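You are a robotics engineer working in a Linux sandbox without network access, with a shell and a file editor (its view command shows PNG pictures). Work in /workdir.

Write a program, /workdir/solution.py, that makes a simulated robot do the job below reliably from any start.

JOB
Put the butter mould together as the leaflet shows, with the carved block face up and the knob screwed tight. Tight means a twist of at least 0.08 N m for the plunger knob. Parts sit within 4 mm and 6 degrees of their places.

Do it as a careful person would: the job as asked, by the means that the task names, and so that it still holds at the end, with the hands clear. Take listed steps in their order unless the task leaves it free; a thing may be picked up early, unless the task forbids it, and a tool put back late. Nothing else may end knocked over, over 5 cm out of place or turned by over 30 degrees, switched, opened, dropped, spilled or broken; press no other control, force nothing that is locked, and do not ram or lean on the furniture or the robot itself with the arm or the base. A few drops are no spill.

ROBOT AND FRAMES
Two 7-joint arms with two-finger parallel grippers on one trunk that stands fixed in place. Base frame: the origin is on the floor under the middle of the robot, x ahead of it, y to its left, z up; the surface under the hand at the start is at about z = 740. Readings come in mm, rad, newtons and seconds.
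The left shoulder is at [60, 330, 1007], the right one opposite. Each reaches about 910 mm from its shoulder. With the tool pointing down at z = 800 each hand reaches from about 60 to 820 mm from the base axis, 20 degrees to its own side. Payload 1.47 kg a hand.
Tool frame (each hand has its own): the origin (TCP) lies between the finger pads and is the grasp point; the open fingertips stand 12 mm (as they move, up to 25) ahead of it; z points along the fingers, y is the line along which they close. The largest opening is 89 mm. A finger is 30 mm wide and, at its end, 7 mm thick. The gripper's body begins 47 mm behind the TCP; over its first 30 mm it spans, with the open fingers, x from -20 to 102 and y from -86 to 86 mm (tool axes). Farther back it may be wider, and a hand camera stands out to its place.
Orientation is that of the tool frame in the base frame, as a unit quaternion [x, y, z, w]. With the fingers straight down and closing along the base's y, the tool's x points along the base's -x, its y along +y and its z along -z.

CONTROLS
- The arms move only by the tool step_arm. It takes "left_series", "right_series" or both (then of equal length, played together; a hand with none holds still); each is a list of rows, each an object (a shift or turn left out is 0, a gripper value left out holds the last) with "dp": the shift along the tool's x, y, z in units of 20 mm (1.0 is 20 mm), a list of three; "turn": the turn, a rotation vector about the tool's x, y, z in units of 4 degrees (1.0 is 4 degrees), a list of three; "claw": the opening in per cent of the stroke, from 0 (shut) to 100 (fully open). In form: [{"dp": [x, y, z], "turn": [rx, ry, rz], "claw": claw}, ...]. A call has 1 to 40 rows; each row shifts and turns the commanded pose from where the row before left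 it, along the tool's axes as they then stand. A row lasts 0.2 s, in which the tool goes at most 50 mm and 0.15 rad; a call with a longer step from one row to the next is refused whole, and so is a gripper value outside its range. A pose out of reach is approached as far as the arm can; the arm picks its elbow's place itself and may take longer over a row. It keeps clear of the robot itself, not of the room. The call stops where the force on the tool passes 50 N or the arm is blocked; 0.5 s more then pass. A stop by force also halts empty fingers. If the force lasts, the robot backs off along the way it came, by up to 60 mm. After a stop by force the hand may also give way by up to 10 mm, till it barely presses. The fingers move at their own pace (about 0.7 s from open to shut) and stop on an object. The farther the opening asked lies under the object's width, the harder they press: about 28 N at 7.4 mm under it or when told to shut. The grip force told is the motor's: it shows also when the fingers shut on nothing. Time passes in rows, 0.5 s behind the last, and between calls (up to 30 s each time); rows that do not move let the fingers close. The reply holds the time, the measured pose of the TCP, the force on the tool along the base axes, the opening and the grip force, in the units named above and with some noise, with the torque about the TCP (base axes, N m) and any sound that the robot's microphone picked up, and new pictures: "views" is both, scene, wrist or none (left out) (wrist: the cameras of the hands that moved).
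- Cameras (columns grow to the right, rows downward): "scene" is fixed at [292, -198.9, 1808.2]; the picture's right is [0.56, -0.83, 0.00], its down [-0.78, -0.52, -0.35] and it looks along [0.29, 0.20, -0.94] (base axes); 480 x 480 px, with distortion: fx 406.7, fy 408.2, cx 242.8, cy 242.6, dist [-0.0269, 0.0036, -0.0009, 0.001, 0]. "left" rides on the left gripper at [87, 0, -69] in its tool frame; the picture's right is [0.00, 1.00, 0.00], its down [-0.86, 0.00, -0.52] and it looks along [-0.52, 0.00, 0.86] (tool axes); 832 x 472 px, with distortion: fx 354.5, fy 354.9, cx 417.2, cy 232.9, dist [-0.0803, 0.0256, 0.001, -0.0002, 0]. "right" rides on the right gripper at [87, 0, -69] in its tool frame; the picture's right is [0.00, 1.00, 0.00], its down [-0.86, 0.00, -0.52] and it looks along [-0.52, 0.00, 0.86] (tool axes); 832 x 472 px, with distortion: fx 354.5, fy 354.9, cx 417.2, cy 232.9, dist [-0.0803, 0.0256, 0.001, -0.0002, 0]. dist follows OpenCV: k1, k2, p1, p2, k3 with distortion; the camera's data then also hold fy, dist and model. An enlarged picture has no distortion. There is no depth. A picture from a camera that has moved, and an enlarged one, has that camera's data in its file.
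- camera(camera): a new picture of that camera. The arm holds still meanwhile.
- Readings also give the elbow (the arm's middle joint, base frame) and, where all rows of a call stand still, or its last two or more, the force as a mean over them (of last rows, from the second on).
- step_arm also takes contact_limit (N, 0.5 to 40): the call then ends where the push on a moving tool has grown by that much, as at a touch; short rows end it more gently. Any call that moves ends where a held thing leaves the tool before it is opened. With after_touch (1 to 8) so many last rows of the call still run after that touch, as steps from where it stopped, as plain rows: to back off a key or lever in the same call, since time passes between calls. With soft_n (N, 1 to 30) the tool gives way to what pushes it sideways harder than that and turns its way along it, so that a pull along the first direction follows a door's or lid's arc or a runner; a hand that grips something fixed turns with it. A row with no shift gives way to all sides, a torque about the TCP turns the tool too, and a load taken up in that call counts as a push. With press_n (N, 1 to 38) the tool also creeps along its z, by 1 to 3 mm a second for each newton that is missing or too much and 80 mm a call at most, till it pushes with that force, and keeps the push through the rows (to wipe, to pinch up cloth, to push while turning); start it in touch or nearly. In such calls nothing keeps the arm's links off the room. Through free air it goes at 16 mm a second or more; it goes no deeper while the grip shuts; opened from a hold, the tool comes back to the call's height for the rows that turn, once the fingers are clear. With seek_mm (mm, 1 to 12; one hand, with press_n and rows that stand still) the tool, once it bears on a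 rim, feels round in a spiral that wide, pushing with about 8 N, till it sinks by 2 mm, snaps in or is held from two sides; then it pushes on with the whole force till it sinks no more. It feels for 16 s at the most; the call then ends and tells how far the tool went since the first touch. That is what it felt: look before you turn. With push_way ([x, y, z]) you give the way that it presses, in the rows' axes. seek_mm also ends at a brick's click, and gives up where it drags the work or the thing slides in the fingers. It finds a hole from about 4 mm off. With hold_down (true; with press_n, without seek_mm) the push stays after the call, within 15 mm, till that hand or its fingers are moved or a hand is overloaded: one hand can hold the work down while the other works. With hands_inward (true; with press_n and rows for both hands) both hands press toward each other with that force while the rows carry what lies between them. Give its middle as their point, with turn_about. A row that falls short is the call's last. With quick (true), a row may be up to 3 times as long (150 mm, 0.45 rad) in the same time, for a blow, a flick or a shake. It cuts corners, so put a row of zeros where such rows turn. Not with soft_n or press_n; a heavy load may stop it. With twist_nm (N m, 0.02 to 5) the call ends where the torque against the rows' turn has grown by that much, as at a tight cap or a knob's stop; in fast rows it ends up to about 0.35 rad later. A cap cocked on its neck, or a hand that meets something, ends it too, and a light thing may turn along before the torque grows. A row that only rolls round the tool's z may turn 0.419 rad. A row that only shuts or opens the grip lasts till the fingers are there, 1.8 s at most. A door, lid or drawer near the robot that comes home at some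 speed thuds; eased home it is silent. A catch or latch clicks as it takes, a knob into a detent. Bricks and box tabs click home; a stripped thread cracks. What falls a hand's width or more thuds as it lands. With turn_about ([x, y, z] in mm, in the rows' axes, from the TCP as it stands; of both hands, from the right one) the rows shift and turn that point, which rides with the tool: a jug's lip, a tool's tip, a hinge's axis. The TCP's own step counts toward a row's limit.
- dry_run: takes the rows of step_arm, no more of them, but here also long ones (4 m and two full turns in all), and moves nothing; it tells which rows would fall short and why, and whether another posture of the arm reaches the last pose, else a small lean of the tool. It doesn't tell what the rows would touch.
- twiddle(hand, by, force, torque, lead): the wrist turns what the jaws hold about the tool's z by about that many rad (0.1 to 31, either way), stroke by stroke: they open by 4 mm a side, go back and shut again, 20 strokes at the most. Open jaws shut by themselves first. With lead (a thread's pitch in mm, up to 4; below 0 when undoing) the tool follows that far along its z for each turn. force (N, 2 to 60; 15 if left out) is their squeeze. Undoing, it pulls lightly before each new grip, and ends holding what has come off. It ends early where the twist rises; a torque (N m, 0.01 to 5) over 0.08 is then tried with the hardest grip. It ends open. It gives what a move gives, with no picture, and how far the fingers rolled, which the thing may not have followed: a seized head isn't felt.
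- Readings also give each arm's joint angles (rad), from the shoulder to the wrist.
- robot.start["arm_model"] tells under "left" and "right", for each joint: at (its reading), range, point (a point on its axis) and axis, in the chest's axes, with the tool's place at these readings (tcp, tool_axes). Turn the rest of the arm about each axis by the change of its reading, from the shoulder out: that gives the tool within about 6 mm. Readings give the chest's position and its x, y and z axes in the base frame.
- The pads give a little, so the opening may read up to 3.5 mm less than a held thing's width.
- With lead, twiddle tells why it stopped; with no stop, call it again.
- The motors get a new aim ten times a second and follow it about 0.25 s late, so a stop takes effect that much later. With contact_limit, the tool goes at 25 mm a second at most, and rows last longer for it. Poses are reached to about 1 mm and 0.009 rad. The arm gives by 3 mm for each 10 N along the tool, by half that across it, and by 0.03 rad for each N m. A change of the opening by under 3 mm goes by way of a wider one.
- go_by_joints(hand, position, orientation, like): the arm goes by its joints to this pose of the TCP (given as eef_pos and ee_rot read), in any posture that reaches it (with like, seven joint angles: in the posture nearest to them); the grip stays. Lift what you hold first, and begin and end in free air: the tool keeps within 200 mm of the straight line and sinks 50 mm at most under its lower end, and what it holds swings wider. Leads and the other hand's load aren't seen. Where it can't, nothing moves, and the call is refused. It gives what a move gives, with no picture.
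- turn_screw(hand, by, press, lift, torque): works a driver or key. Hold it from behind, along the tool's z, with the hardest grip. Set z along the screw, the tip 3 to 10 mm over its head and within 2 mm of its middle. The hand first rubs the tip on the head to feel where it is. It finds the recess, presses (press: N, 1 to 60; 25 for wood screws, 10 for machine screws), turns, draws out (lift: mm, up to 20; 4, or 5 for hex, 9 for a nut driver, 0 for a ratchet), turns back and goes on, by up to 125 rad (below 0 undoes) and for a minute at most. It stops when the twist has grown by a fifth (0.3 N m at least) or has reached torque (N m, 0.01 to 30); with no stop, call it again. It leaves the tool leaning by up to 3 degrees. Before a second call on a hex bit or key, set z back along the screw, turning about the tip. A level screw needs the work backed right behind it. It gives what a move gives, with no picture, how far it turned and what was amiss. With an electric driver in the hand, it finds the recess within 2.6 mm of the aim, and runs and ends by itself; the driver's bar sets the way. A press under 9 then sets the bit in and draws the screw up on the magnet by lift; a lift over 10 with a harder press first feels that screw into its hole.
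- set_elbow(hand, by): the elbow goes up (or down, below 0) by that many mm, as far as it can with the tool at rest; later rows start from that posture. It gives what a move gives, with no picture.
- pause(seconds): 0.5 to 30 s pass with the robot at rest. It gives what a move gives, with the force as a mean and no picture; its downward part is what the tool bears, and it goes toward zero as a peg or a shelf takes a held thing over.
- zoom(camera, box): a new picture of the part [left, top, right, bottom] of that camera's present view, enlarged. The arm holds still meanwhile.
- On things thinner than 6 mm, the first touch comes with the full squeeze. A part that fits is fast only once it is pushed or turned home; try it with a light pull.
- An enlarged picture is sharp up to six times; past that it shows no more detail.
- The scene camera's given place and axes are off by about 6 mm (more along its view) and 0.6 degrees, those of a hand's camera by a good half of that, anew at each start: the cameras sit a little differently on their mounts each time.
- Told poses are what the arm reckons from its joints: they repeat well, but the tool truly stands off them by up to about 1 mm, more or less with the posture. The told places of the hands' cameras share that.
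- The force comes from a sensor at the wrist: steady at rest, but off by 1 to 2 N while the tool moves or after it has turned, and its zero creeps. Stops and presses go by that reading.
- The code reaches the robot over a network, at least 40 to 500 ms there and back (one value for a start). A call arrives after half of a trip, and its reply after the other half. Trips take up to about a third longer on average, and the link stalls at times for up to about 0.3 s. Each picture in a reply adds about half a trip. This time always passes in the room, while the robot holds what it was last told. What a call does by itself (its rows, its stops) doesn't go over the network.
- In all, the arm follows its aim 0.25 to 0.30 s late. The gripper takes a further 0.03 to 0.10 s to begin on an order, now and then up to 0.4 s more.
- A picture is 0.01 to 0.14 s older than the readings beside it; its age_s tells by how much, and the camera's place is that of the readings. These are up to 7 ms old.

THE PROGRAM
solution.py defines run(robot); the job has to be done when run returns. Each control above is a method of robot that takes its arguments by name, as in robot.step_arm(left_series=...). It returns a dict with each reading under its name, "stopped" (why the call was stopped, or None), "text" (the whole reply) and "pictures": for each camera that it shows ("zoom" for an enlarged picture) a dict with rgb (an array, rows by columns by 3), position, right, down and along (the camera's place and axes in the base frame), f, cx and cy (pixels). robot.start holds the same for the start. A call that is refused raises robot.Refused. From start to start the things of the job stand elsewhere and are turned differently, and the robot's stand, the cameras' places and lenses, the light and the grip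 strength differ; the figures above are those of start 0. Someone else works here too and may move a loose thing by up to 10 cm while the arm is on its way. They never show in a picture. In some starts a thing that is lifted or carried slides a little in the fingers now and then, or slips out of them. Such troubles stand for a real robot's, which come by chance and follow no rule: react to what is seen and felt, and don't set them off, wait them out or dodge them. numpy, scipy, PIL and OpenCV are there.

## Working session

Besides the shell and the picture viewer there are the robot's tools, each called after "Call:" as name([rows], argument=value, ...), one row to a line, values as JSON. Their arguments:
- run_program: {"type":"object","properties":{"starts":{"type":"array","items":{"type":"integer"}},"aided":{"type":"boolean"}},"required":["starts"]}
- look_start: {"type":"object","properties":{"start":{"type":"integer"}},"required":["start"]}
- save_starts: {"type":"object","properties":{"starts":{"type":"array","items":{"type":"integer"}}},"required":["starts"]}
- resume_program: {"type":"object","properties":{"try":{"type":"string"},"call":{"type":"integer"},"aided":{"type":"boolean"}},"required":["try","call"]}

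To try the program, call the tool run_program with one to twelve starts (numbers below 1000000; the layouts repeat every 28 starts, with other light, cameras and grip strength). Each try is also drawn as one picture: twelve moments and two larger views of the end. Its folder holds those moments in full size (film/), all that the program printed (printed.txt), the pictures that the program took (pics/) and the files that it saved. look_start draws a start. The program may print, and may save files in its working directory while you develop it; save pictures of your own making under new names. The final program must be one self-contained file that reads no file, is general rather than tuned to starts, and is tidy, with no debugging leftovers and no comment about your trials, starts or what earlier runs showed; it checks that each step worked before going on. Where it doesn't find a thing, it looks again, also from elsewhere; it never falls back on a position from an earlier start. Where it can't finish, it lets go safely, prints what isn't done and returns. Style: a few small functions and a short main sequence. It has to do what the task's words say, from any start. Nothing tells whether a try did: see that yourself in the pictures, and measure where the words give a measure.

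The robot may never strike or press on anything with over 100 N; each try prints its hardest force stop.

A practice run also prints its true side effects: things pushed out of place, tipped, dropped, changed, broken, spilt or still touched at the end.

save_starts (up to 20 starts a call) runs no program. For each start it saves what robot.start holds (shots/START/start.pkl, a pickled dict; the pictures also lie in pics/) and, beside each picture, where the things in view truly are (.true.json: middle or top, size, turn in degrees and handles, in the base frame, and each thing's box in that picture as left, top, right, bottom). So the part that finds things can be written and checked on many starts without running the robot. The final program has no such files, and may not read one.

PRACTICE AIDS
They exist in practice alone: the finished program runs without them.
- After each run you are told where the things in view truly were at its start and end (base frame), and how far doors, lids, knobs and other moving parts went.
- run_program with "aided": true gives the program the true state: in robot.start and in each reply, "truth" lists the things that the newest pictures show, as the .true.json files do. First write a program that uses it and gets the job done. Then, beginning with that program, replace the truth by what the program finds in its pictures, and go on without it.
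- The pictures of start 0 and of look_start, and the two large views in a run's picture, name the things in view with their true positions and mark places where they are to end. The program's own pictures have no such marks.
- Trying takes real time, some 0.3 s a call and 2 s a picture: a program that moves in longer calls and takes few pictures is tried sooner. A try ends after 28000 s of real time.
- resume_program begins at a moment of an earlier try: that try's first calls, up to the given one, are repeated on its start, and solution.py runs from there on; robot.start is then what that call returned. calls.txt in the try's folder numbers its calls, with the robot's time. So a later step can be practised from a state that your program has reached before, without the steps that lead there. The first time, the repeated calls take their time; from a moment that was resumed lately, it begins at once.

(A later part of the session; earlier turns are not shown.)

View /workdir/v/a.png

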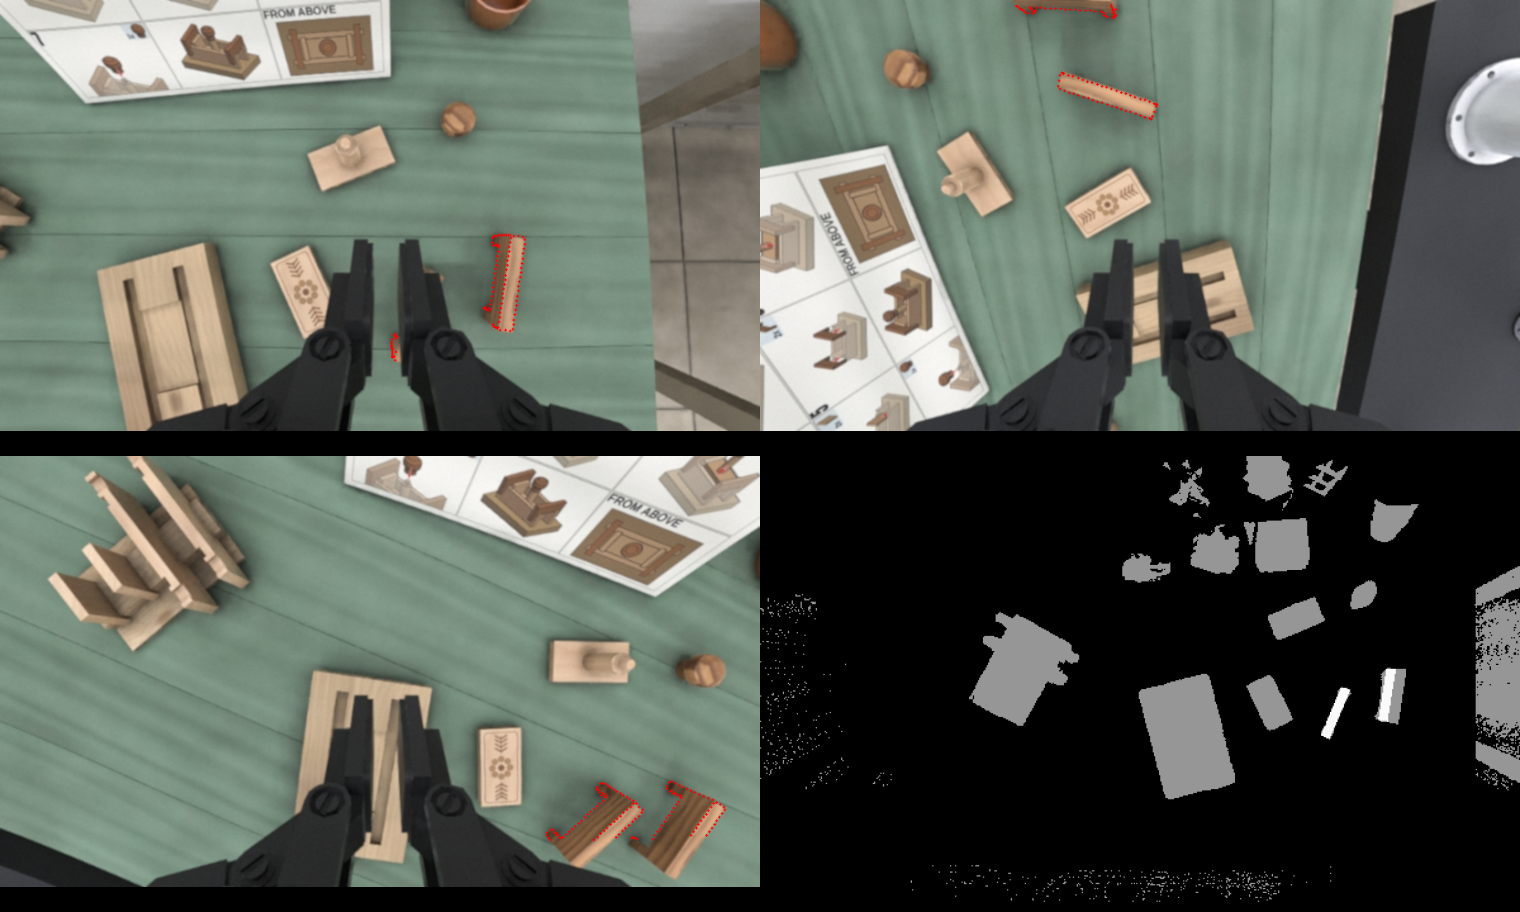

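```bash
cd /workdir && wc -l src/* && cat mk.sh && cat src/a_head* src/b_shape*
```

```text
   83 src/a_head.py
  159 src/b_shape.py
  254 src/c_see.py
  126 src/c_tumbled.py
  187 src/d_arm.py
  176 src/e_bench.py
   87 src/f_hand.py
  148 src/f_shift.py
  312 src/g_job.py
 1532 total
#!/bin/bash
# mk.sh | mk.sh final | mk.sh RUN CALL
cd /workdir; if [ "$1" = final ]; then cat src/*.py > solution.py; else cat src/*.py dbg.py > solution.py
if [ -n "$2" ]; then echo "RESUME = $2, '$(cat runs/$1*/state$2.b64)'" >> solution.py; else echo "RESUME = None" >> solution.py; fi; fi
python3 -c "import ast;ast.parse(open('solution.py').read())"; date
"""Puts the butter mould together: block, long sides, end pieces, yokes, plunger, knob.

Lengths are in mm and angles in radians. A pose is a 4 x 4 matrix in the robot's base frame; most helpers
also take a stack of poses. Parts are found by laying their outlines on the edges in the hands' pictures.
"""
import collections
import contextlib
import functools
import itertools

import cv2
import numpy as np
from numpy.linalg import inv
from scipy.ndimage import distance_transform_cdt, grey_closing
from scipy.optimize import least_squares
from scipy.spatial.transform import Rotation

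TABLE = 740.0
DEG = np.pi / 180
SAME = np.eye(4)


class Trouble(Exception):
    """A step did not go as planned."""


def vector(*coordinates):
    return np.stack(np.broadcast_arrays(*coordinates), -1).astype(float)


def pose(xyz=(0, 0, 0), rotvec=(0, 0, 0)):
    xyz, rotvec = np.broadcast_arrays(xyz, rotvec)
    T = np.zeros(xyz.shape[:-1] + (4, 4)) + SAME
    T[..., :3, :3], T[..., :3, 3] = Rotation.from_rotvec(rotvec.astype(float)).as_matrix(), xyz
    return T


def flat(x, y, z, yaw=0.0):
    return pose(vector(x, y, z), vector(0, 0, yaw))


def apply(T, points):
    return np.asarray(points) @ T[..., :3, :3].swapaxes(-1, -2) + (T[:3, 3] if T.ndim == 2 else T[:, None, :3, 3])


def rotvec(T):
    return Rotation.from_matrix(T[..., :3, :3]).as_rotvec()


def heading(T):
    return np.arctan2(T[..., 1, 0], T[..., 0, 0])


def lean(T):
    """The angle between the pose's z and the vertical, up or down."""
    return np.arccos(abs(T[..., 2, 2]).clip(max=1))


def upright(T):
    return flat(*T[:3, 3], heading(T))


def lifted(T, height):
    return flat(0, 0, height) @ T


def about(point, T):
    """The motion T, made about this point."""
    return pose(point) @ T @ pose(np.negative(point))


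def norm(v):
    return np.linalg.norm(v, axis=-1)


def unit(v):
    return v / norm(v)[..., None]


def bearing(angle):
    return vector(np.cos(angle), np.sin(angle), 0)


# ---------------------------------------------------------------- shapes

def box(x, y, z):
    """A box as its two corners; a single number is a width about the middle."""
    return np.array([(-s / 2, s / 2) if np.isscalar(s) else sorted(s) for s in (x, y, z)], float).T


def mirrored(b, axis):
    other = b.copy()
    other[:, axis] = -b[::-1, axis]
    return [b, other]


class Shape:
    """Boxes with boxes cut from them, and a turned profile of (radius, z). The origin is under its middle."""

    def __init__(self, name, solids=(), cuts=(), turned=(), edges=()):
        self.name, self.turned = name, np.array(turned, float).reshape(-1, 2)
        self.boxes, self.edges = np.zeros((0, 2, 3)), np.array(edges, float).reshape(-1, 3, 3)
        self.solids, self.cuts = np.reshape(solids, (-1, 2, 3)), np.reshape(cuts, (-1, 2, 3))
        if len(solids):
            self.carve()
        rings = [(r * np.cos(a), r * np.sin(a), z) for r, z in turned for a in np.arange(16) * np.pi / 8]
        self.points = np.vstack([self.edges[:, 0], self.edges[:, 1], np.reshape(rings, (-1, 3))])
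        self.bounds = np.array([self.points.min(0), self.points.max(0)])
        self.middle = self.bounds.mean(0)

    def carve(self):
        """Splits the shape into cells, and keeps the full cells and the creases between them."""
        corners = np.vstack([self.solids, self.cuts]).clip(self.solids.min((0, 1)), self.solids.max((0, 1)))
        lines = [np.unique(corners[..., k]) for k in range(3)]
        low, high = (np.stack(np.meshgrid(*[g[s] for g in lines], indexing="ij"), -1)
                     for s in (slice(-1), slice(1, None)))
        full = within(self.solids, (low + high) / 2) & ~within(self.cuts, (low + high) / 2)
        self.boxes = np.stack([low[full], high[full]], 1)
        edges = []
        for order in ([0, 1, 2], [1, 2, 0], [2, 0, 1]):
            filled, (a, b, c) = np.pad(full.transpose(order), 1).astype(int), (lines[k] for k in order)
            for j, k in np.ndindex(len(b), len(c)):
                around = filled[:, j:j + 2, k:k + 2]
                crease = np.flatnonzero(np.diff(around.sum((1, 2)) % 2))
                for first, last in crease.reshape(-1, 2):
                    four = around[first + 1]
                    out = 0, four[0].sum() - four[1].sum(), four[:, 0].sum() - four[:, 1].sum()
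                    edges.append(np.array([(a[first], b[j], c[k]), (a[last], b[j], c[k]), out])[:, np.argsort(order)])
        self.edges = np.vstack([self.edges, edges])

    def contains(self, points):
        inside = within(self.solids, points) & ~within(self.cuts, points)
        if len(self.turned):
            inside |= norm(points[..., :2]) <= np.interp(points[..., 2], *self.turned.T[::-1], left=-1, right=-1)
        return inside

    def layers(self):
        """Points close together all through the shape, and how many steps each lies from the open air."""
        grid = vector(*np.ix_(*[np.linspace(low, high, int((high - low) / 1.7) + 2) for low, high in self.bounds.T]))
        return grid, distance_transform_cdt(np.pad(self.contains(grid), 1), "taxicab")[1:-1, 1:-1, 1:-1]

    def skin(self):
        grid, depth = self.layers
        return grid[depth == 1]

    def core(self):
        grid, depth = self.layers
        return grid[depth > 2][::7]

    def sample(self):
        """The corners and a few points between them."""
        return np.vstack([np.unique(self.points, axis=0), np.random.default_rng(0).permutation(self.skin)[:150]])

    def outline(self, eye, step):
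        """Points on the lines that may show from the eye, with their tangents and outward directions."""
        lines, found = list(self.edges), []
        for (r0, z0), (r1, z1) in zip(self.turned, self.turned[1:]):
            facing = (r0 + (r1 - r0) * (eye[2] - z0) / (z1 - z0)) / norm(eye[:2]) if z1 != z0 else 2
            for side in (-1, 1) if abs(facing) < 1 else ():
                angle = np.arctan2(eye[1], eye[0]) + side * np.arccos(facing)
                out = np.array([np.cos(angle), np.sin(angle), 0])
                lines.append((r0 * out + (0, 0, z0), r1 * out + (0, 0, z1), 2 * out))
        for a, b, out in lines:
            s = spread(norm(b - a), step)
            found.append(np.broadcast_arrays(a + s * (b - a), (b - a) / norm(b - a), out))
        for r, z in self.turned:
            angle = 2 * np.pi * spread(2 * np.pi * r, step)
            out = np.cos(angle) * (1, 0, 0) + np.sin(angle) * (0, 1, 0)
            found.append((r * out + (0, 0, z), np.cross((0, 0, 1), out), 2 * out + (0, 0, 0.5)))
        return np.concatenate(found, 1)

    def hides(self, points, eye):
        """Which of the points this shape hides from the eye."""
        ray = eye - points + 1e-9
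        hidden = crosses(self.bounds[None], points, ray)
        hidden[hidden] = crosses(self.boxes, points[hidden], ray[hidden])
        for (r0, z0), (r1, z1) in zip(self.turned, self.turned[1:]):
            t0, t1 = np.sort([(z - points[:, 2]) / ray[:, 2] for z in (z0, z1)], 0).clip(0, 1)
            nearest = -(points[:, :2] * ray[:, :2]).sum(1) / (ray[:, :2] ** 2).sum(1)
            for t in (t0, t1, nearest.clip(t0, t1)) if z1 != z0 else ():
                at = points + t[:, None] * ray
                hidden |= (t1 > t0) & (norm(at[:, :2]) < r0 + (r1 - r0) * (at[:, 2] - z0) / (z1 - z0))
        return hidden


def within(boxes, points):
    x, y, z = np.moveaxis(points, -1, 0).copy()
    inside = np.zeros(x.shape, bool)
    for (x0, y0, z0), (x1, y1, z1) in boxes:
        inside |= (x >= x0) & (x <= x1) & (y >= y0) & (y <= y1) & (z >= z0) & (z <= z1)
    return inside


def crosses(boxes, points, rays):
    a, b = ((boxes[:, k] - points[:, None]) / rays[:, None] for k in (0, 1))
    return (np.minimum(a, b).max(2).clip(0) < np.maximum(a, b).min(2).clip(max=1)).any(1)


def spread(length, step):
    """Fractions along a line, clear of its ends."""
    n = max(1, int(length / step))
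    return (np.arange(n)[:, None] + 0.5) / n


BASE = Shape("base", [box(220, 140, (0, 30))],
             mirrored(box(181.4, (25.4, 39.6), (22, 30)), 1) + [box(100.7, 50.8, (26, 30))])
REST = Shape("rest", [box(120, 190, (0, 6)), box(50, 190, (6, 24))],
             [box(50, (y - 7.2, y + 7.2), (6, 24)) for y in (-75, -25, 25, 75)])
BLOCK = Shape("block", [box(99, 51, (0, 16))], edges=[  # the border line on its carved face
    [(side * x0, side * y0, 16), (side * x1, side * y1, 16), (0, 0, 1)] for side in (-1, 1) for rim in (0, 1)
    for x0, y0, x1, y1 in [(44.5 + rim, -17, 44.5 + rim, 17), (-41, 20.4 + rim, 41, 20.4 + rim)]])
SIDE = Shape("side", [box(180, 13, (0, 60))],
             mirrored(box((49.8, 62.6), (2.6, 6.5), (8, 60)), 0) + mirrored(box((67.6, 84.8), 13, (55, 60)), 0))
END = Shape("end piece", [box(58.8, 12, (0, 64))], mirrored(box((26.6, 29.4), 12, (0, 2.8)), 0))
YOKE = Shape("yoke", [box(102.6, 16, (0, 58))], [box(79.4, 16, (0, 24))])
PLUNGER = Shape("plunger", [box(98.4, 50.4, (0, 12.2))],
                turned=[(12, 12.2), (12, 66.3), (11, 67.4), (5.8, 67.4), (5.8, 77.9), (4.9, 79)])
KNOB = Shape("knob", turned=[(14, 0), (14, 18.4), (19.8, 18.4), (21, 25.5), (20, 32.5), (12, 39)])
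PADS = Shape("outline of the open fingers", edges=[
    np.multiply(line, (1, side, 1)) for side in (-1, 1) for line in [
        [(-10, 44.4, 10.5), (12, 44.4, 10.5), (0, -1, 1)], [(-14.3, 44.4, -23), (-14.3, 44.4, 7), (-1, -1, 0)],
        [(16.7, 51.4, -6), (16.7, 51.4, 8), (1, 1, 0)]]])


def fingertip(opening):
    """How far the fingertips stand ahead of the TCP."""
    return np.sqrt(55 ** 2 - (opening / 2 - 8) ** 2) - 29.5


@functools.lru_cache
def fingers(opening):
    """The fingers and the gripper's body in the tool frame, a little too large."""
    tip, y = fingertip(opening), opening / 2
    return Shape("fingers", mirrored(box(35, (y - 1, y + 9), (tip - 43, tip + 1.5)), 1)
                 + mirrored(box(22, (y, y + 15), (tip - 43, tip - 8)), 1)
                 + mirrored(box(35, (min(y, 12) - 1, y + 22), (-47, tip - 38)), 1) + [box(46, 172, (-77, -38))])
```

```bash
cd /workdir && cat src/c_see* src/c_tumbled*
```

```text
# ---------------------------------------------------------------- seeing

WOOD, OTHER, GREEN, DARK = range(4)
SURE = 0.55
CELL = 2.5
GRID = np.stack(np.meshgrid(np.arange(150, 1050, CELL), np.arange(-750, 750, CELL), indexing="ij"), -1)


class View:
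    """A picture from a hand's camera, with its pixels sorted into wood, table and the like."""

    def __init__(self, arm):
        self.arm, self.lens, self.tool = arm, arm.reading["pictures"][arm.name], arm.tool
        self.hand = [(fingers(round(arm.opening)), self.tool)]
        rgb = self.lens["rgb"].astype(np.float32)
        self.tone = cv2.GaussianBlur(np.sqrt(rgb), (0, 0), 0.7)
        smooth = cv2.GaussianBlur(rgb, (0, 0), 0.8) + 4
        red = np.log(smooth[..., 0] / smooth[..., 1])
        green = red < min(np.percentile(red, 3) + 0.08, -0.09)
        red -= np.median(red[green]) if green.any() else -0.19
        self.kind = np.select([red > 0.225, red < 0.07, smooth[..., 1] < 0.45 * np.percentile(smooth[..., 1], 70)],
                              [WOOD, GREEN, DARK], OTHER).astype(np.uint8)

    @property
    def camera(self):
        return self.tool @ self.arm.mount

    def pixel(self, x, y, z):
        """Column and row of a point in the camera's frame."""
        x, y = ((side / z.clip(1)).clip(-2, 2) for side in (x, y))
        k1, k2, p1, p2, _ = self.lens["dist"]
        r2 = x * x + y * y
        gain = 1 + (k1 + k2 * r2) * r2 + 2 * p1 * y + 2 * p2 * x
        return self.lens["f"] * (x * gain + p2 * r2) + self.lens["cx"], self.lens["fy"] * (y * gain + p1 * r2) + self.lens["cy"]

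    def project(self, points, camera=None):
        points = apply(inv(self.camera if camera is None else camera), points)
        return np.stack(self.pixel(*np.moveaxis(points, -1, 0)), -1)

    def kind_at(self, points):
        at = np.atleast_2d(self.project(points).astype(np.float32).T)
        return cv2.remap(self.kind, np.atleast_2d(at[0]), np.atleast_2d(at[1]), cv2.INTER_NEAREST,
                         borderValue=DARK).T.reshape(points.shape[:-1])

    def visible(self, items, others):
        """The outline points of the items, a list of (shape, pose), that nothing known hides."""
        eye, found = self.camera[:3, 3], []
        for shape, T in items:
            step = np.clip(norm(eye - T[:3, 3]) / 70, 1.5, 5)
            points, tangents, outward = shape.outline(apply(inv(T), eye), step)
            found.append((apply(T, points), tangents @ T[:3, :3].T, outward @ T[:3, :3].T))
        found = np.concatenate(found, 1)
        at = self.project(found[0])
        found = found[:, ((at > 5) & (at < np.array(self.kind.shape[::-1]) - 6)).all(1)]
        for shape, T in [*items, *others, *self.hand]:
            found = found[:, ~shape.hides(apply(inv(T), found[0] + 0.1 * found[2]), apply(inv(T), eye))]
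        return found

    def edges(self, points, tangents, reach):
        """Across each point: the line's normal, and strength and exact offset of the edges within reach pixels."""
        at = self.project(points)
        along = self.project(points + 0.1 * tangents) - at
        along /= norm(along)[:, None] + 1e-12
        normal, offsets = along[:, ::-1] * (-1, 1), np.arange(-reach - 2, reach + 3)
        probe = (at[:, None, None] + offsets[:, None, None] * normal[:, None, None]
                 + np.linspace(-2, 2, 3)[:, None] * along[:, None, None]).reshape(len(at), -1, 2).astype(np.float32)
        tone = cv2.remap(self.tone, probe[..., 0], probe[..., 1], cv2.INTER_CUBIC, borderMode=cv2.BORDER_REPLICATE)
        tone = tone.reshape(len(at), -1, 3, 3).mean(2)
        slope = norm(tone[:, 2:] - tone[:, :-2]) / 2
        a, b, c = slope[:, :-2], slope[:, 1:-1], slope[:, 2:]
        strength = ((b >= a) & (b > c)) * (b - 0.08).clip(0) / (b + 0.15)
        return normal, strength, offsets[2:-2] + (0.5 * (a - c) / np.minimum(a - 2 * b + c, -1e-6)).clip(-0.5, 0.5)


def placed(T, items):
    return [(shape, T @ place) for shape, place in items]


def gather(views, items, T, others, slack, sigmas):
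    """Edge profiles round the items at T, and how each point shifts across its line as T changes by its slack."""
    rows = []
    for view in views:
        points, tangents, _ = view.visible(placed(T, items), others)
        if len(points) > 5:
            shifts = [view.project(apply(T @ pose(*(1e-3 * d).reshape(2, 3)) @ inv(T), points)) for d in np.diag(slack)]
            rows.append((view, points, tangents, (np.stack(shifts, 1) - view.project(points)[:, None]) * 1e3))
    if not rows:
        return None
    reach = int(min(3 + sigmas * np.percentile(np.concatenate([norm(norm(r[3])) for r in rows]), 80), 70))
    found = []
    for view, points, tangents, shifts in rows:
        normal, strength, offset = view.edges(points, tangents, reach)
        found.append((np.einsum("nkd,nd->nk", shifts, normal), strength, offset))
    return [np.concatenate(f) for f in zip(*found)]


def nearest_edges(strength, offset, guess, width):
    """For each point the edge that best suits the guessed offset: its offset and its weight."""
    weight = strength / (1 + ((offset - guess[:, None]) / width) ** 2) ** 2
    best = np.arange(len(guess)), weight.argmax(1)
    return offset[best], weight[best]


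def settle(shift, strength, offset, change, prior, widths):
    """Robust least squares for the change of pose, in units of its slack; also how well the edges then agree."""
    for width in widths:
        seen, weight = nearest_edges(strength, offset, shift @ change, width)
        change = np.linalg.solve(shift.T @ (shift * weight[:, None]) + np.eye(6), shift.T @ (weight * seen) - prior)
    return change, nearest_edges(strength, offset, shift @ change, 1.2)[1].mean()


def search(shift, strength, offset):
    """The change of pose, within about two slacks, that lays the outline on the most edges."""
    every = slice(None, None, 1 + len(shift) // 400)
    shift, strength, offset = shift[every], strength[every], offset[every]
    reach = strength.shape[1] // 2
    near = cv2.GaussianBlur(cv2.dilate(strength.astype(np.float32), np.ones((1, 3))), (15, 1), 0.6 + reach / 25)
    tries = np.random.default_rng(0).normal(size=(4000, 6)) * np.linspace(0, 1.3, 4000)[:, None] ** 0.4
    at = (tries @ shift.T + reach + 0.5).astype(int).clip(0, 2 * reach)
    best = np.argsort(-near[np.arange(len(shift)), at].mean(1))[:16]
    return max((settle(shift, strength, offset, c, 0, (4, 2.5, 1.5, 1.2)) for c in tries[best]), key=lambda s: s[1])[0]


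def fit(views, items, T, others, slack, frame=None):
    """Lays rigidly joined items on the pictures' edges near pose T. Returns the pose and the share that agrees.

    The slack tells how far T may be off along and about the frame's axes (mm and degrees), by default level ones.
    """
    frame = upright(T) if frame is None else frame
    lie, slack, total = inv(frame) @ T, np.multiply(slack, [1] * 3 + [DEG] * 3), np.zeros(6)
    for sigmas in (2, 0, 0):
        seen = gather(views, placed(lie, items), frame, others, slack, sigmas)
        if seen is None:
            return T, 0.0
        change = search(*seen) if sigmas else settle(*seen, np.zeros(6), total, (1.5, 1, 0.8))[0]
        frame, total = frame @ pose(*(change * slack).reshape(2, 3)), total + change
    return frame @ lie, agreement(views, placed(frame @ lie, items), others).mean()


def refit(views, items, T, others, slack, frame=None, sinks=(0,)):
    """Like fit, but it stays close to T unless a pose farther off, or sunk by so much, agrees clearly better."""
    kept = fit(views, items, T, others, np.multiply(slack, 0.15), frame)
    moved = max((fit(views, items, lifted(T, -sink), others, slack, frame) for sink in sinks), key=lambda f: f[1])
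    return moved if moved[1] > kept[1] + 0.04 else kept


def agreement(views, items, others):
    """A mark for each point of the items' outline: 1 on an edge, 0 off it, 1 less where the table shows through."""
    marks = [np.zeros(8)]
    for view in views:
        points, tangents, outward = view.visible(items, others)
        if len(points) > 5:
            _, strength, offset = view.edges(points, tangents, 3)
            weight = nearest_edges(strength, offset, np.zeros(len(points)), 1.8)[1]
            marks.append((weight / 0.3).clip(0, 1) - (view.kind_at(points - 2 * outward) == GREEN))
    return np.concatenate(marks)


def sighting(view, items, T, others, slack):
    """Points of the items at T, where their edges truly show in the view, and the edges' weighted normals."""
    U, share = fit([view], items, T, others, slack)
    points, tangents, _ = view.visible(placed(U, items), others)
    if share < SURE or len(points) < 40:
        return None
    normal, strength, offset = view.edges(points, tangents, 3)
    off, weight = nearest_edges(strength, offset, np.zeros(len(points)), 1)
    return apply(T @ inv(U), points), view.project(points) + off[:, None] * normal, normal * np.sqrt(weight)[:, None]


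def calibrate(arm, views, groups):
    """Finds how the arm's camera truly sits, from its own fingers and from things, as (items, pose), seen all round."""
    views, seen = [view for view in views if view.arm is arm], []
    loose = 5 if len(groups) == 1 else 1.5
    slack = loose, loose, 0.7 * loose, 0.3, 0.3, 0.3 * loose
    for (k, view), (n, (items, T)) in itertools.product(enumerate(views), enumerate(groups)):
        others = [item for m, (i, U) in enumerate(groups) if m != n for item in placed(U, i)]
        seen.append((k, n, sighting(view, items, T, others, slack)))
    first = arm.first_view
    pads = sighting(first, [(PADS, SAME)], first.tool, (), (loose, loose, loose, 0, 0, 0.4))
    slack = np.r_[[3] * 3, [0.35 * DEG] * 3, ([0.2] * 3 + [0.02 * DEG] * 3) * len(views), [5, 5, 3 * DEG] * len(groups)]

    def misfit(x):
        change = (x * slack).reshape(-1, 3)
        mount = arm.told_mount @ pose(*change[:2])
        cameras = [view.tool @ pose(*change[2 * k + 2:2 * k + 4]) @ mount for k, view in enumerate(views)]
        moves = [T @ flat(dx, dy, 0, turn) @ inv(T) for (_, T), (dx, dy, turn) in zip(groups, change[-len(groups):])]
        sights = [(views[k], inv(moves[n]) @ cameras[k], 0.4, *s) for k, n, s in seen if s]
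        sights += [(first, first.tool @ mount, 2.5, *pads)] if pads else []
        return np.concatenate([x] + [weight * ((view.project(points, camera) - at) * normal).sum(1)
                                     for view, camera, weight, points, at, normal in sights])

    best = least_squares(misfit, np.zeros(len(slack)), loss="soft_l1", max_nfev=12).x * slack
    arm.mount = arm.told_mount @ pose(best[:3], best[3:6])


def level(views, height):
    """For each cell of the grid at this height over the table, how many views show each kind."""
    points = np.dstack([GRID, np.full(GRID.shape[:2], TABLE + height)]).astype(np.float32)
    kinds = np.array([view.kind_at(points) for view in views])
    return [(kinds == kind).sum(0) for kind in (WOOD, OTHER, GREEN)]


def wood_map(views):
    """The cells over which there may be wood, by all the views."""
    return np.any([(wood > other) & (green == 0) for wood, other, green in (level(views, h) for h in (7, 28, 45))], 0)


def cells(points, corner=GRID[0, 0], size=GRID.shape[:2]):
    return tuple(((points[..., k] - corner[k]) / CELL + 0.5).astype(int).clip(0, size[k] - 1) for k in (0, 1))


def footprint(items, corner=GRID[0, 0], size=GRID.shape[:2]):
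    """The height of the items over each cell, 0 where there is none."""
    heights = np.zeros(size)
    for shape, T in items:
        points = apply(T, shape.skin)
        np.maximum.at(heights, cells(points, corner, size), points[:, 2] - TABLE)
    return heights


def grown(grid, margin):
    size = 2 * round(margin / CELL) + 1
    return cv2.dilate(grid.astype(np.float32), cv2.getStructuringElement(cv2.MORPH_ELLIPSE, (size, size)))


def distance_to(grid):
    return CELL * cv2.distanceTransform(np.uint8(grid == 0), cv2.DIST_L2, 5)


def guesses(wood, items, turn, count=4):
    """Poses at which the upright items best fill a patch of wood with no wood round it."""
    radius = max(norm(apply(T, shape.points)[:, :2]).max() for shape, T in items) + 16
    half, scores = int(radius / CELL), []
    yaws = np.arange(0, turn, min(7 / radius, 12 * DEG)) if turn else [0]
    for yaw in yaws:
        inside = footprint(placed(flat(0, 0, TABLE, yaw), items), (-half * CELL,) * 2, (2 * half + 1,) * 2) > 0
        ring = grown(inside, 12) - grown(inside, 3)
        scores.append(cv2.filter2D(wood, -1, np.float32(inside / inside.sum() - ring / ring.sum())))
    best, found = np.max(scores, 0), []
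    while len(found) < count and best.max() > 0.45:
        i, j = np.unravel_index(best.argmax(), best.shape)
        found.append(flat(*GRID[i, j], TABLE, yaws[np.argmax([s[i, j] for s in scores])]))
        best[norm(GRID - GRID[i, j]) < 0.6 * radius] = 0
    return found


def detect(views, wood, items, others):
    """The upright pose on the table at which the items best agree with the views, and the share that agrees."""
    free = np.float32(wood & (grown(footprint(others), 3) == 0))
    turn = 0 if items[0][0] is KNOB else np.pi * min(len(items), 2)
    fits = [fit(views, items, T, others, (4, 4, 0, 0, 0, 4 * bool(turn))) for T in guesses(free, items, turn)]
    return max(fits, key=lambda f: f[1], default=(SAME, 0))


# ---------------------------------------------------------------- finding a part that lies anyhow

TURNS = pose(rotvec=Rotation.create_group("O").as_rotvec())


@functools.lru_cache
def sketches(shape):
    """For 12 x 24 directions of view: some points of the shape's outline, their tangents, and its length."""
    lines, lengths = [], []
    for up, around in (np.array(list(np.ndindex(12, 24))) + 0.5) * 15 * DEG:
        eye = shape.middle + 250 * vector(np.sin(up) * np.cos(around), np.sin(up) * np.sin(around), np.cos(up))
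        line = shape.outline(eye, 3)
        line = line[:2, ~shape.hides(line[0] + 0.1 * line[2], eye)]
        lines.append(line[:, (spread(40, 1)[:, 0] * line.shape[1]).astype(int)].reshape(-1, 3))
        lengths.append(line.shape[1])
    return np.float32(lines), np.array(lengths)


def stray_edges(view, others):
    """For each of eight directions, how far each pixel is from an edge of wood that nothing known explains."""
    tone = cv2.GaussianBlur(view.tone, (0, 0), 0.8)
    dx, dy = (cv2.Sobel(tone, -1, k, 1 - k) for k in (1, 0))
    direction = np.arctan2(2 * (dx * dy).sum(2), (dx * dx - dy * dy).sum(2)) / 2 + np.pi / 2
    edges = cv2.Canny(np.int16(100 * dx), np.int16(100 * dy), 80, 140, L2gradient=True)
    edges *= cv2.dilate(np.uint8(view.kind == WOOD), np.ones((5, 5)))
    points, tangents, _ = view.visible(others, [])
    cv2.polylines(edges, np.int32(view.project(np.stack([points - 2.5 * tangents, points + 2.5 * tangents], 1)) + 0.5),
                  False, 0, 3)
    return np.array([cv2.distanceTransform(np.uint8((edges == 0) | (abs(np.sin(direction - way)) > 0.33)), cv2.DIST_L2, 3)
                     for way in spread(8, 1) * np.pi])


def reward_maps(view, distances, blur):
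    """What an outline's point earns at each pixel, by its direction."""
    green = cv2.distanceTransform(np.uint8(view.kind == GREEN), cv2.DIST_L2, 3)
    rewards = 1 / (1 + (distances / blur) ** 2) - 0.15 - (green / blur - 0.5).clip(0, 1) * 0.5
    return np.pad(rewards[:, 1:-1, 1:-1], ((0, 0), (1, 1), (1, 1)))


def score(views, rewards, shape, poses):
    """How well the shape's outline at each of many poses lies on the stray edges."""
    lines, lengths = sketches(shape)
    total = np.zeros(len(poses))
    for view, reward in zip(views, rewards):
        T = np.float32(inv(view.camera) @ poses)
        eye = -(T[:, None, :3, 3] @ T[:, :3, :3])[:, 0] - shape.middle
        up, around = np.arccos(eye[:, 2] / (norm(eye) + 0.01)), np.arctan2(eye[:, 1], eye[:, 0])
        nearest = (up // (15 * DEG) * 24 + around // (15 * DEG) % 24).astype(int)
        points, tangents = np.split(T[:, :3, :3] @ lines[nearest].swapaxes(1, 2), 2, 2)
        points = points + T[:, :3, 3:]
        along = tangents[:, :2] * points[:, 2:] - points[:, :2] * tangents[:, 2:]
        way = (np.arctan2(along[:, 1], along[:, 0]) * (8 / np.pi) + 8).astype(int) % 8
        u, v = (np.int32(at + 0.5).clip(0, size - 1) for at, size in zip(view.pixel(*points.swapaxes(0, 1)), reward.shape[::-1]))
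        total += reward[way, v, u].mean(1) * lengths[nearest]
    return total


def dropped(shape, spots, heights, random):
    """Poses of the shape over these spots, turned at random, and resting on the table or on what stands there."""
    n = len(spots)
    squared = flat(0, 0, 0, random.uniform(0, 2 * np.pi, n)) @ TURNS[random.integers(24, size=n)]
    poses = pose(vector(*spots.T, 0), random.normal(size=(n, 3)) * random.choice([0, 0.2, 0.7], (n, 1))) @ squared
    poses = poses @ pose(-shape.middle)
    points = apply(np.float32(poses), np.float32(shape.sample[::4]))
    on_table = -apply(poses, np.unique(shape.points, axis=0))[..., 2].min(1)
    on_things = np.maximum(on_table, (heights[cells(points)] - points[..., 2]).max(1))
    return lifted(poses, TABLE + on_table + (on_things - on_table) * random.uniform(-0.3, 2, n).clip(0, 1))


def climb(views, strays, shape, poses, random):
    """Improves the best of the poses by small random changes, against ever sharper edges."""
    for blur, keep in ((9, 400), (6, 200), (4, 80), (2.5, 40)):
        rewards = [reward_maps(view, stray, blur) for view, stray in zip(views, strays)]
        scores = np.concatenate([score(views, rewards, shape, some) for some in np.array_split(poses, 1 + len(poses) // 3000)])
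        poses = poses[np.argsort(-scores)[:keep]]
        for _ in range(8):
            steps = random.normal(size=(keep * 16, 6)) * random.uniform(0, blur / 2, (keep * 16, 1))
            steps[::16] = 0
            tries = poses.repeat(16, 0) @ about(shape.middle, pose(steps[:, :3], steps[:, 3:] / 30))
            poses = tries[16 * np.arange(keep) + score(views, rewards, shape, tries).reshape(keep, 16).argmax(1)]
    return poses[np.argsort(-score(views, rewards, shape, poses))]


def foot_down(views, T):
    """An end piece's pose, turned over if its foot is at the other end. The foot has clipped corners."""
    contrast = 0
    for view in views:
        face = 6 * np.sign(apply(inv(T), view.camera[:3, 3])[1])
        at = np.float32(view.project(apply(T, [[(x * (29.4 - inset), face, 32 + z * (32 - inset))
                                                for z in (-1, 1) for x in (-1, 1)] for inset in (1, 4)])))
        corner, inner = cv2.remap(view.tone, at[..., 0], at[..., 1], cv2.INTER_LINEAR)
        contrast += norm(corner - inner) @ (1, 1, -1, -1)
    right = T[2, 2] > 0 if lean(T) < 45 * DEG else contrast > 0
    return T if right else T @ about(END.middle, pose(rotvec=(np.pi, 0, 0)))


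def doubt(shape, T, others, clutter):
    """What speaks against a pose: that it lies inside the table or other things, or by the leaflet's drawings."""
    points = apply(T, shape.core)
    buried = np.any([points[:, 2] < TABLE] + [other.contains(apply(inv(U), points)) for other, U in others], 0)
    return 3 * buried.mean() + 0.3 * clutter[cells(points)].mean()


def find(views, shape, near, others, clutter):
    """The pose of a part that has fallen or been moved near this point, and the share that agrees."""
    random, heights = np.random.default_rng(0), footprint(others)
    wood = GRID[wood_map(views) & (heights == 0)]
    spots = np.vstack([near[:2] + random.normal(size=(60000, 2)) * random.choice([20, 50], (60000, 1)),
                       random.choice(wood, 40000) if len(wood) else wood])
    spots = spots[grown(clutter, 10)[cells(spots)] == 0]
    poses = np.concatenate([dropped(shape, some, heights, random) for some in np.array_split(spots, 20)])
    poses = climb(views, [stray_edges(view, others) for view in views], shape, poses, random)
    size, items = np.ptp(shape.bounds, axis=0), [(shape, SAME)]
    flips = [about(shape.middle, T) for T in TURNS if norm(abs(T[:3, :3] @ size) - size) < 10]

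    def refined(T):
        return fit(views, items, T, others, (1.5, 1.5, 1.5, 2, 2, 2), pose(apply(T, shape.middle)))

    def support(T):
        return (agreement(views, placed(T, items), others) - 0.5 - doubt(shape, T, others, clutter)).sum()

    best = max((refined(T)[0] for T in poses[[0, 1, 3, 8, 20]]), key=support)
    best, share = max((refined(best @ flip) for flip in flips), key=lambda f: support(f[0]))
    return foot_down(views, best) if shape is END else best, share - doubt(shape, best, others, clutter)
```

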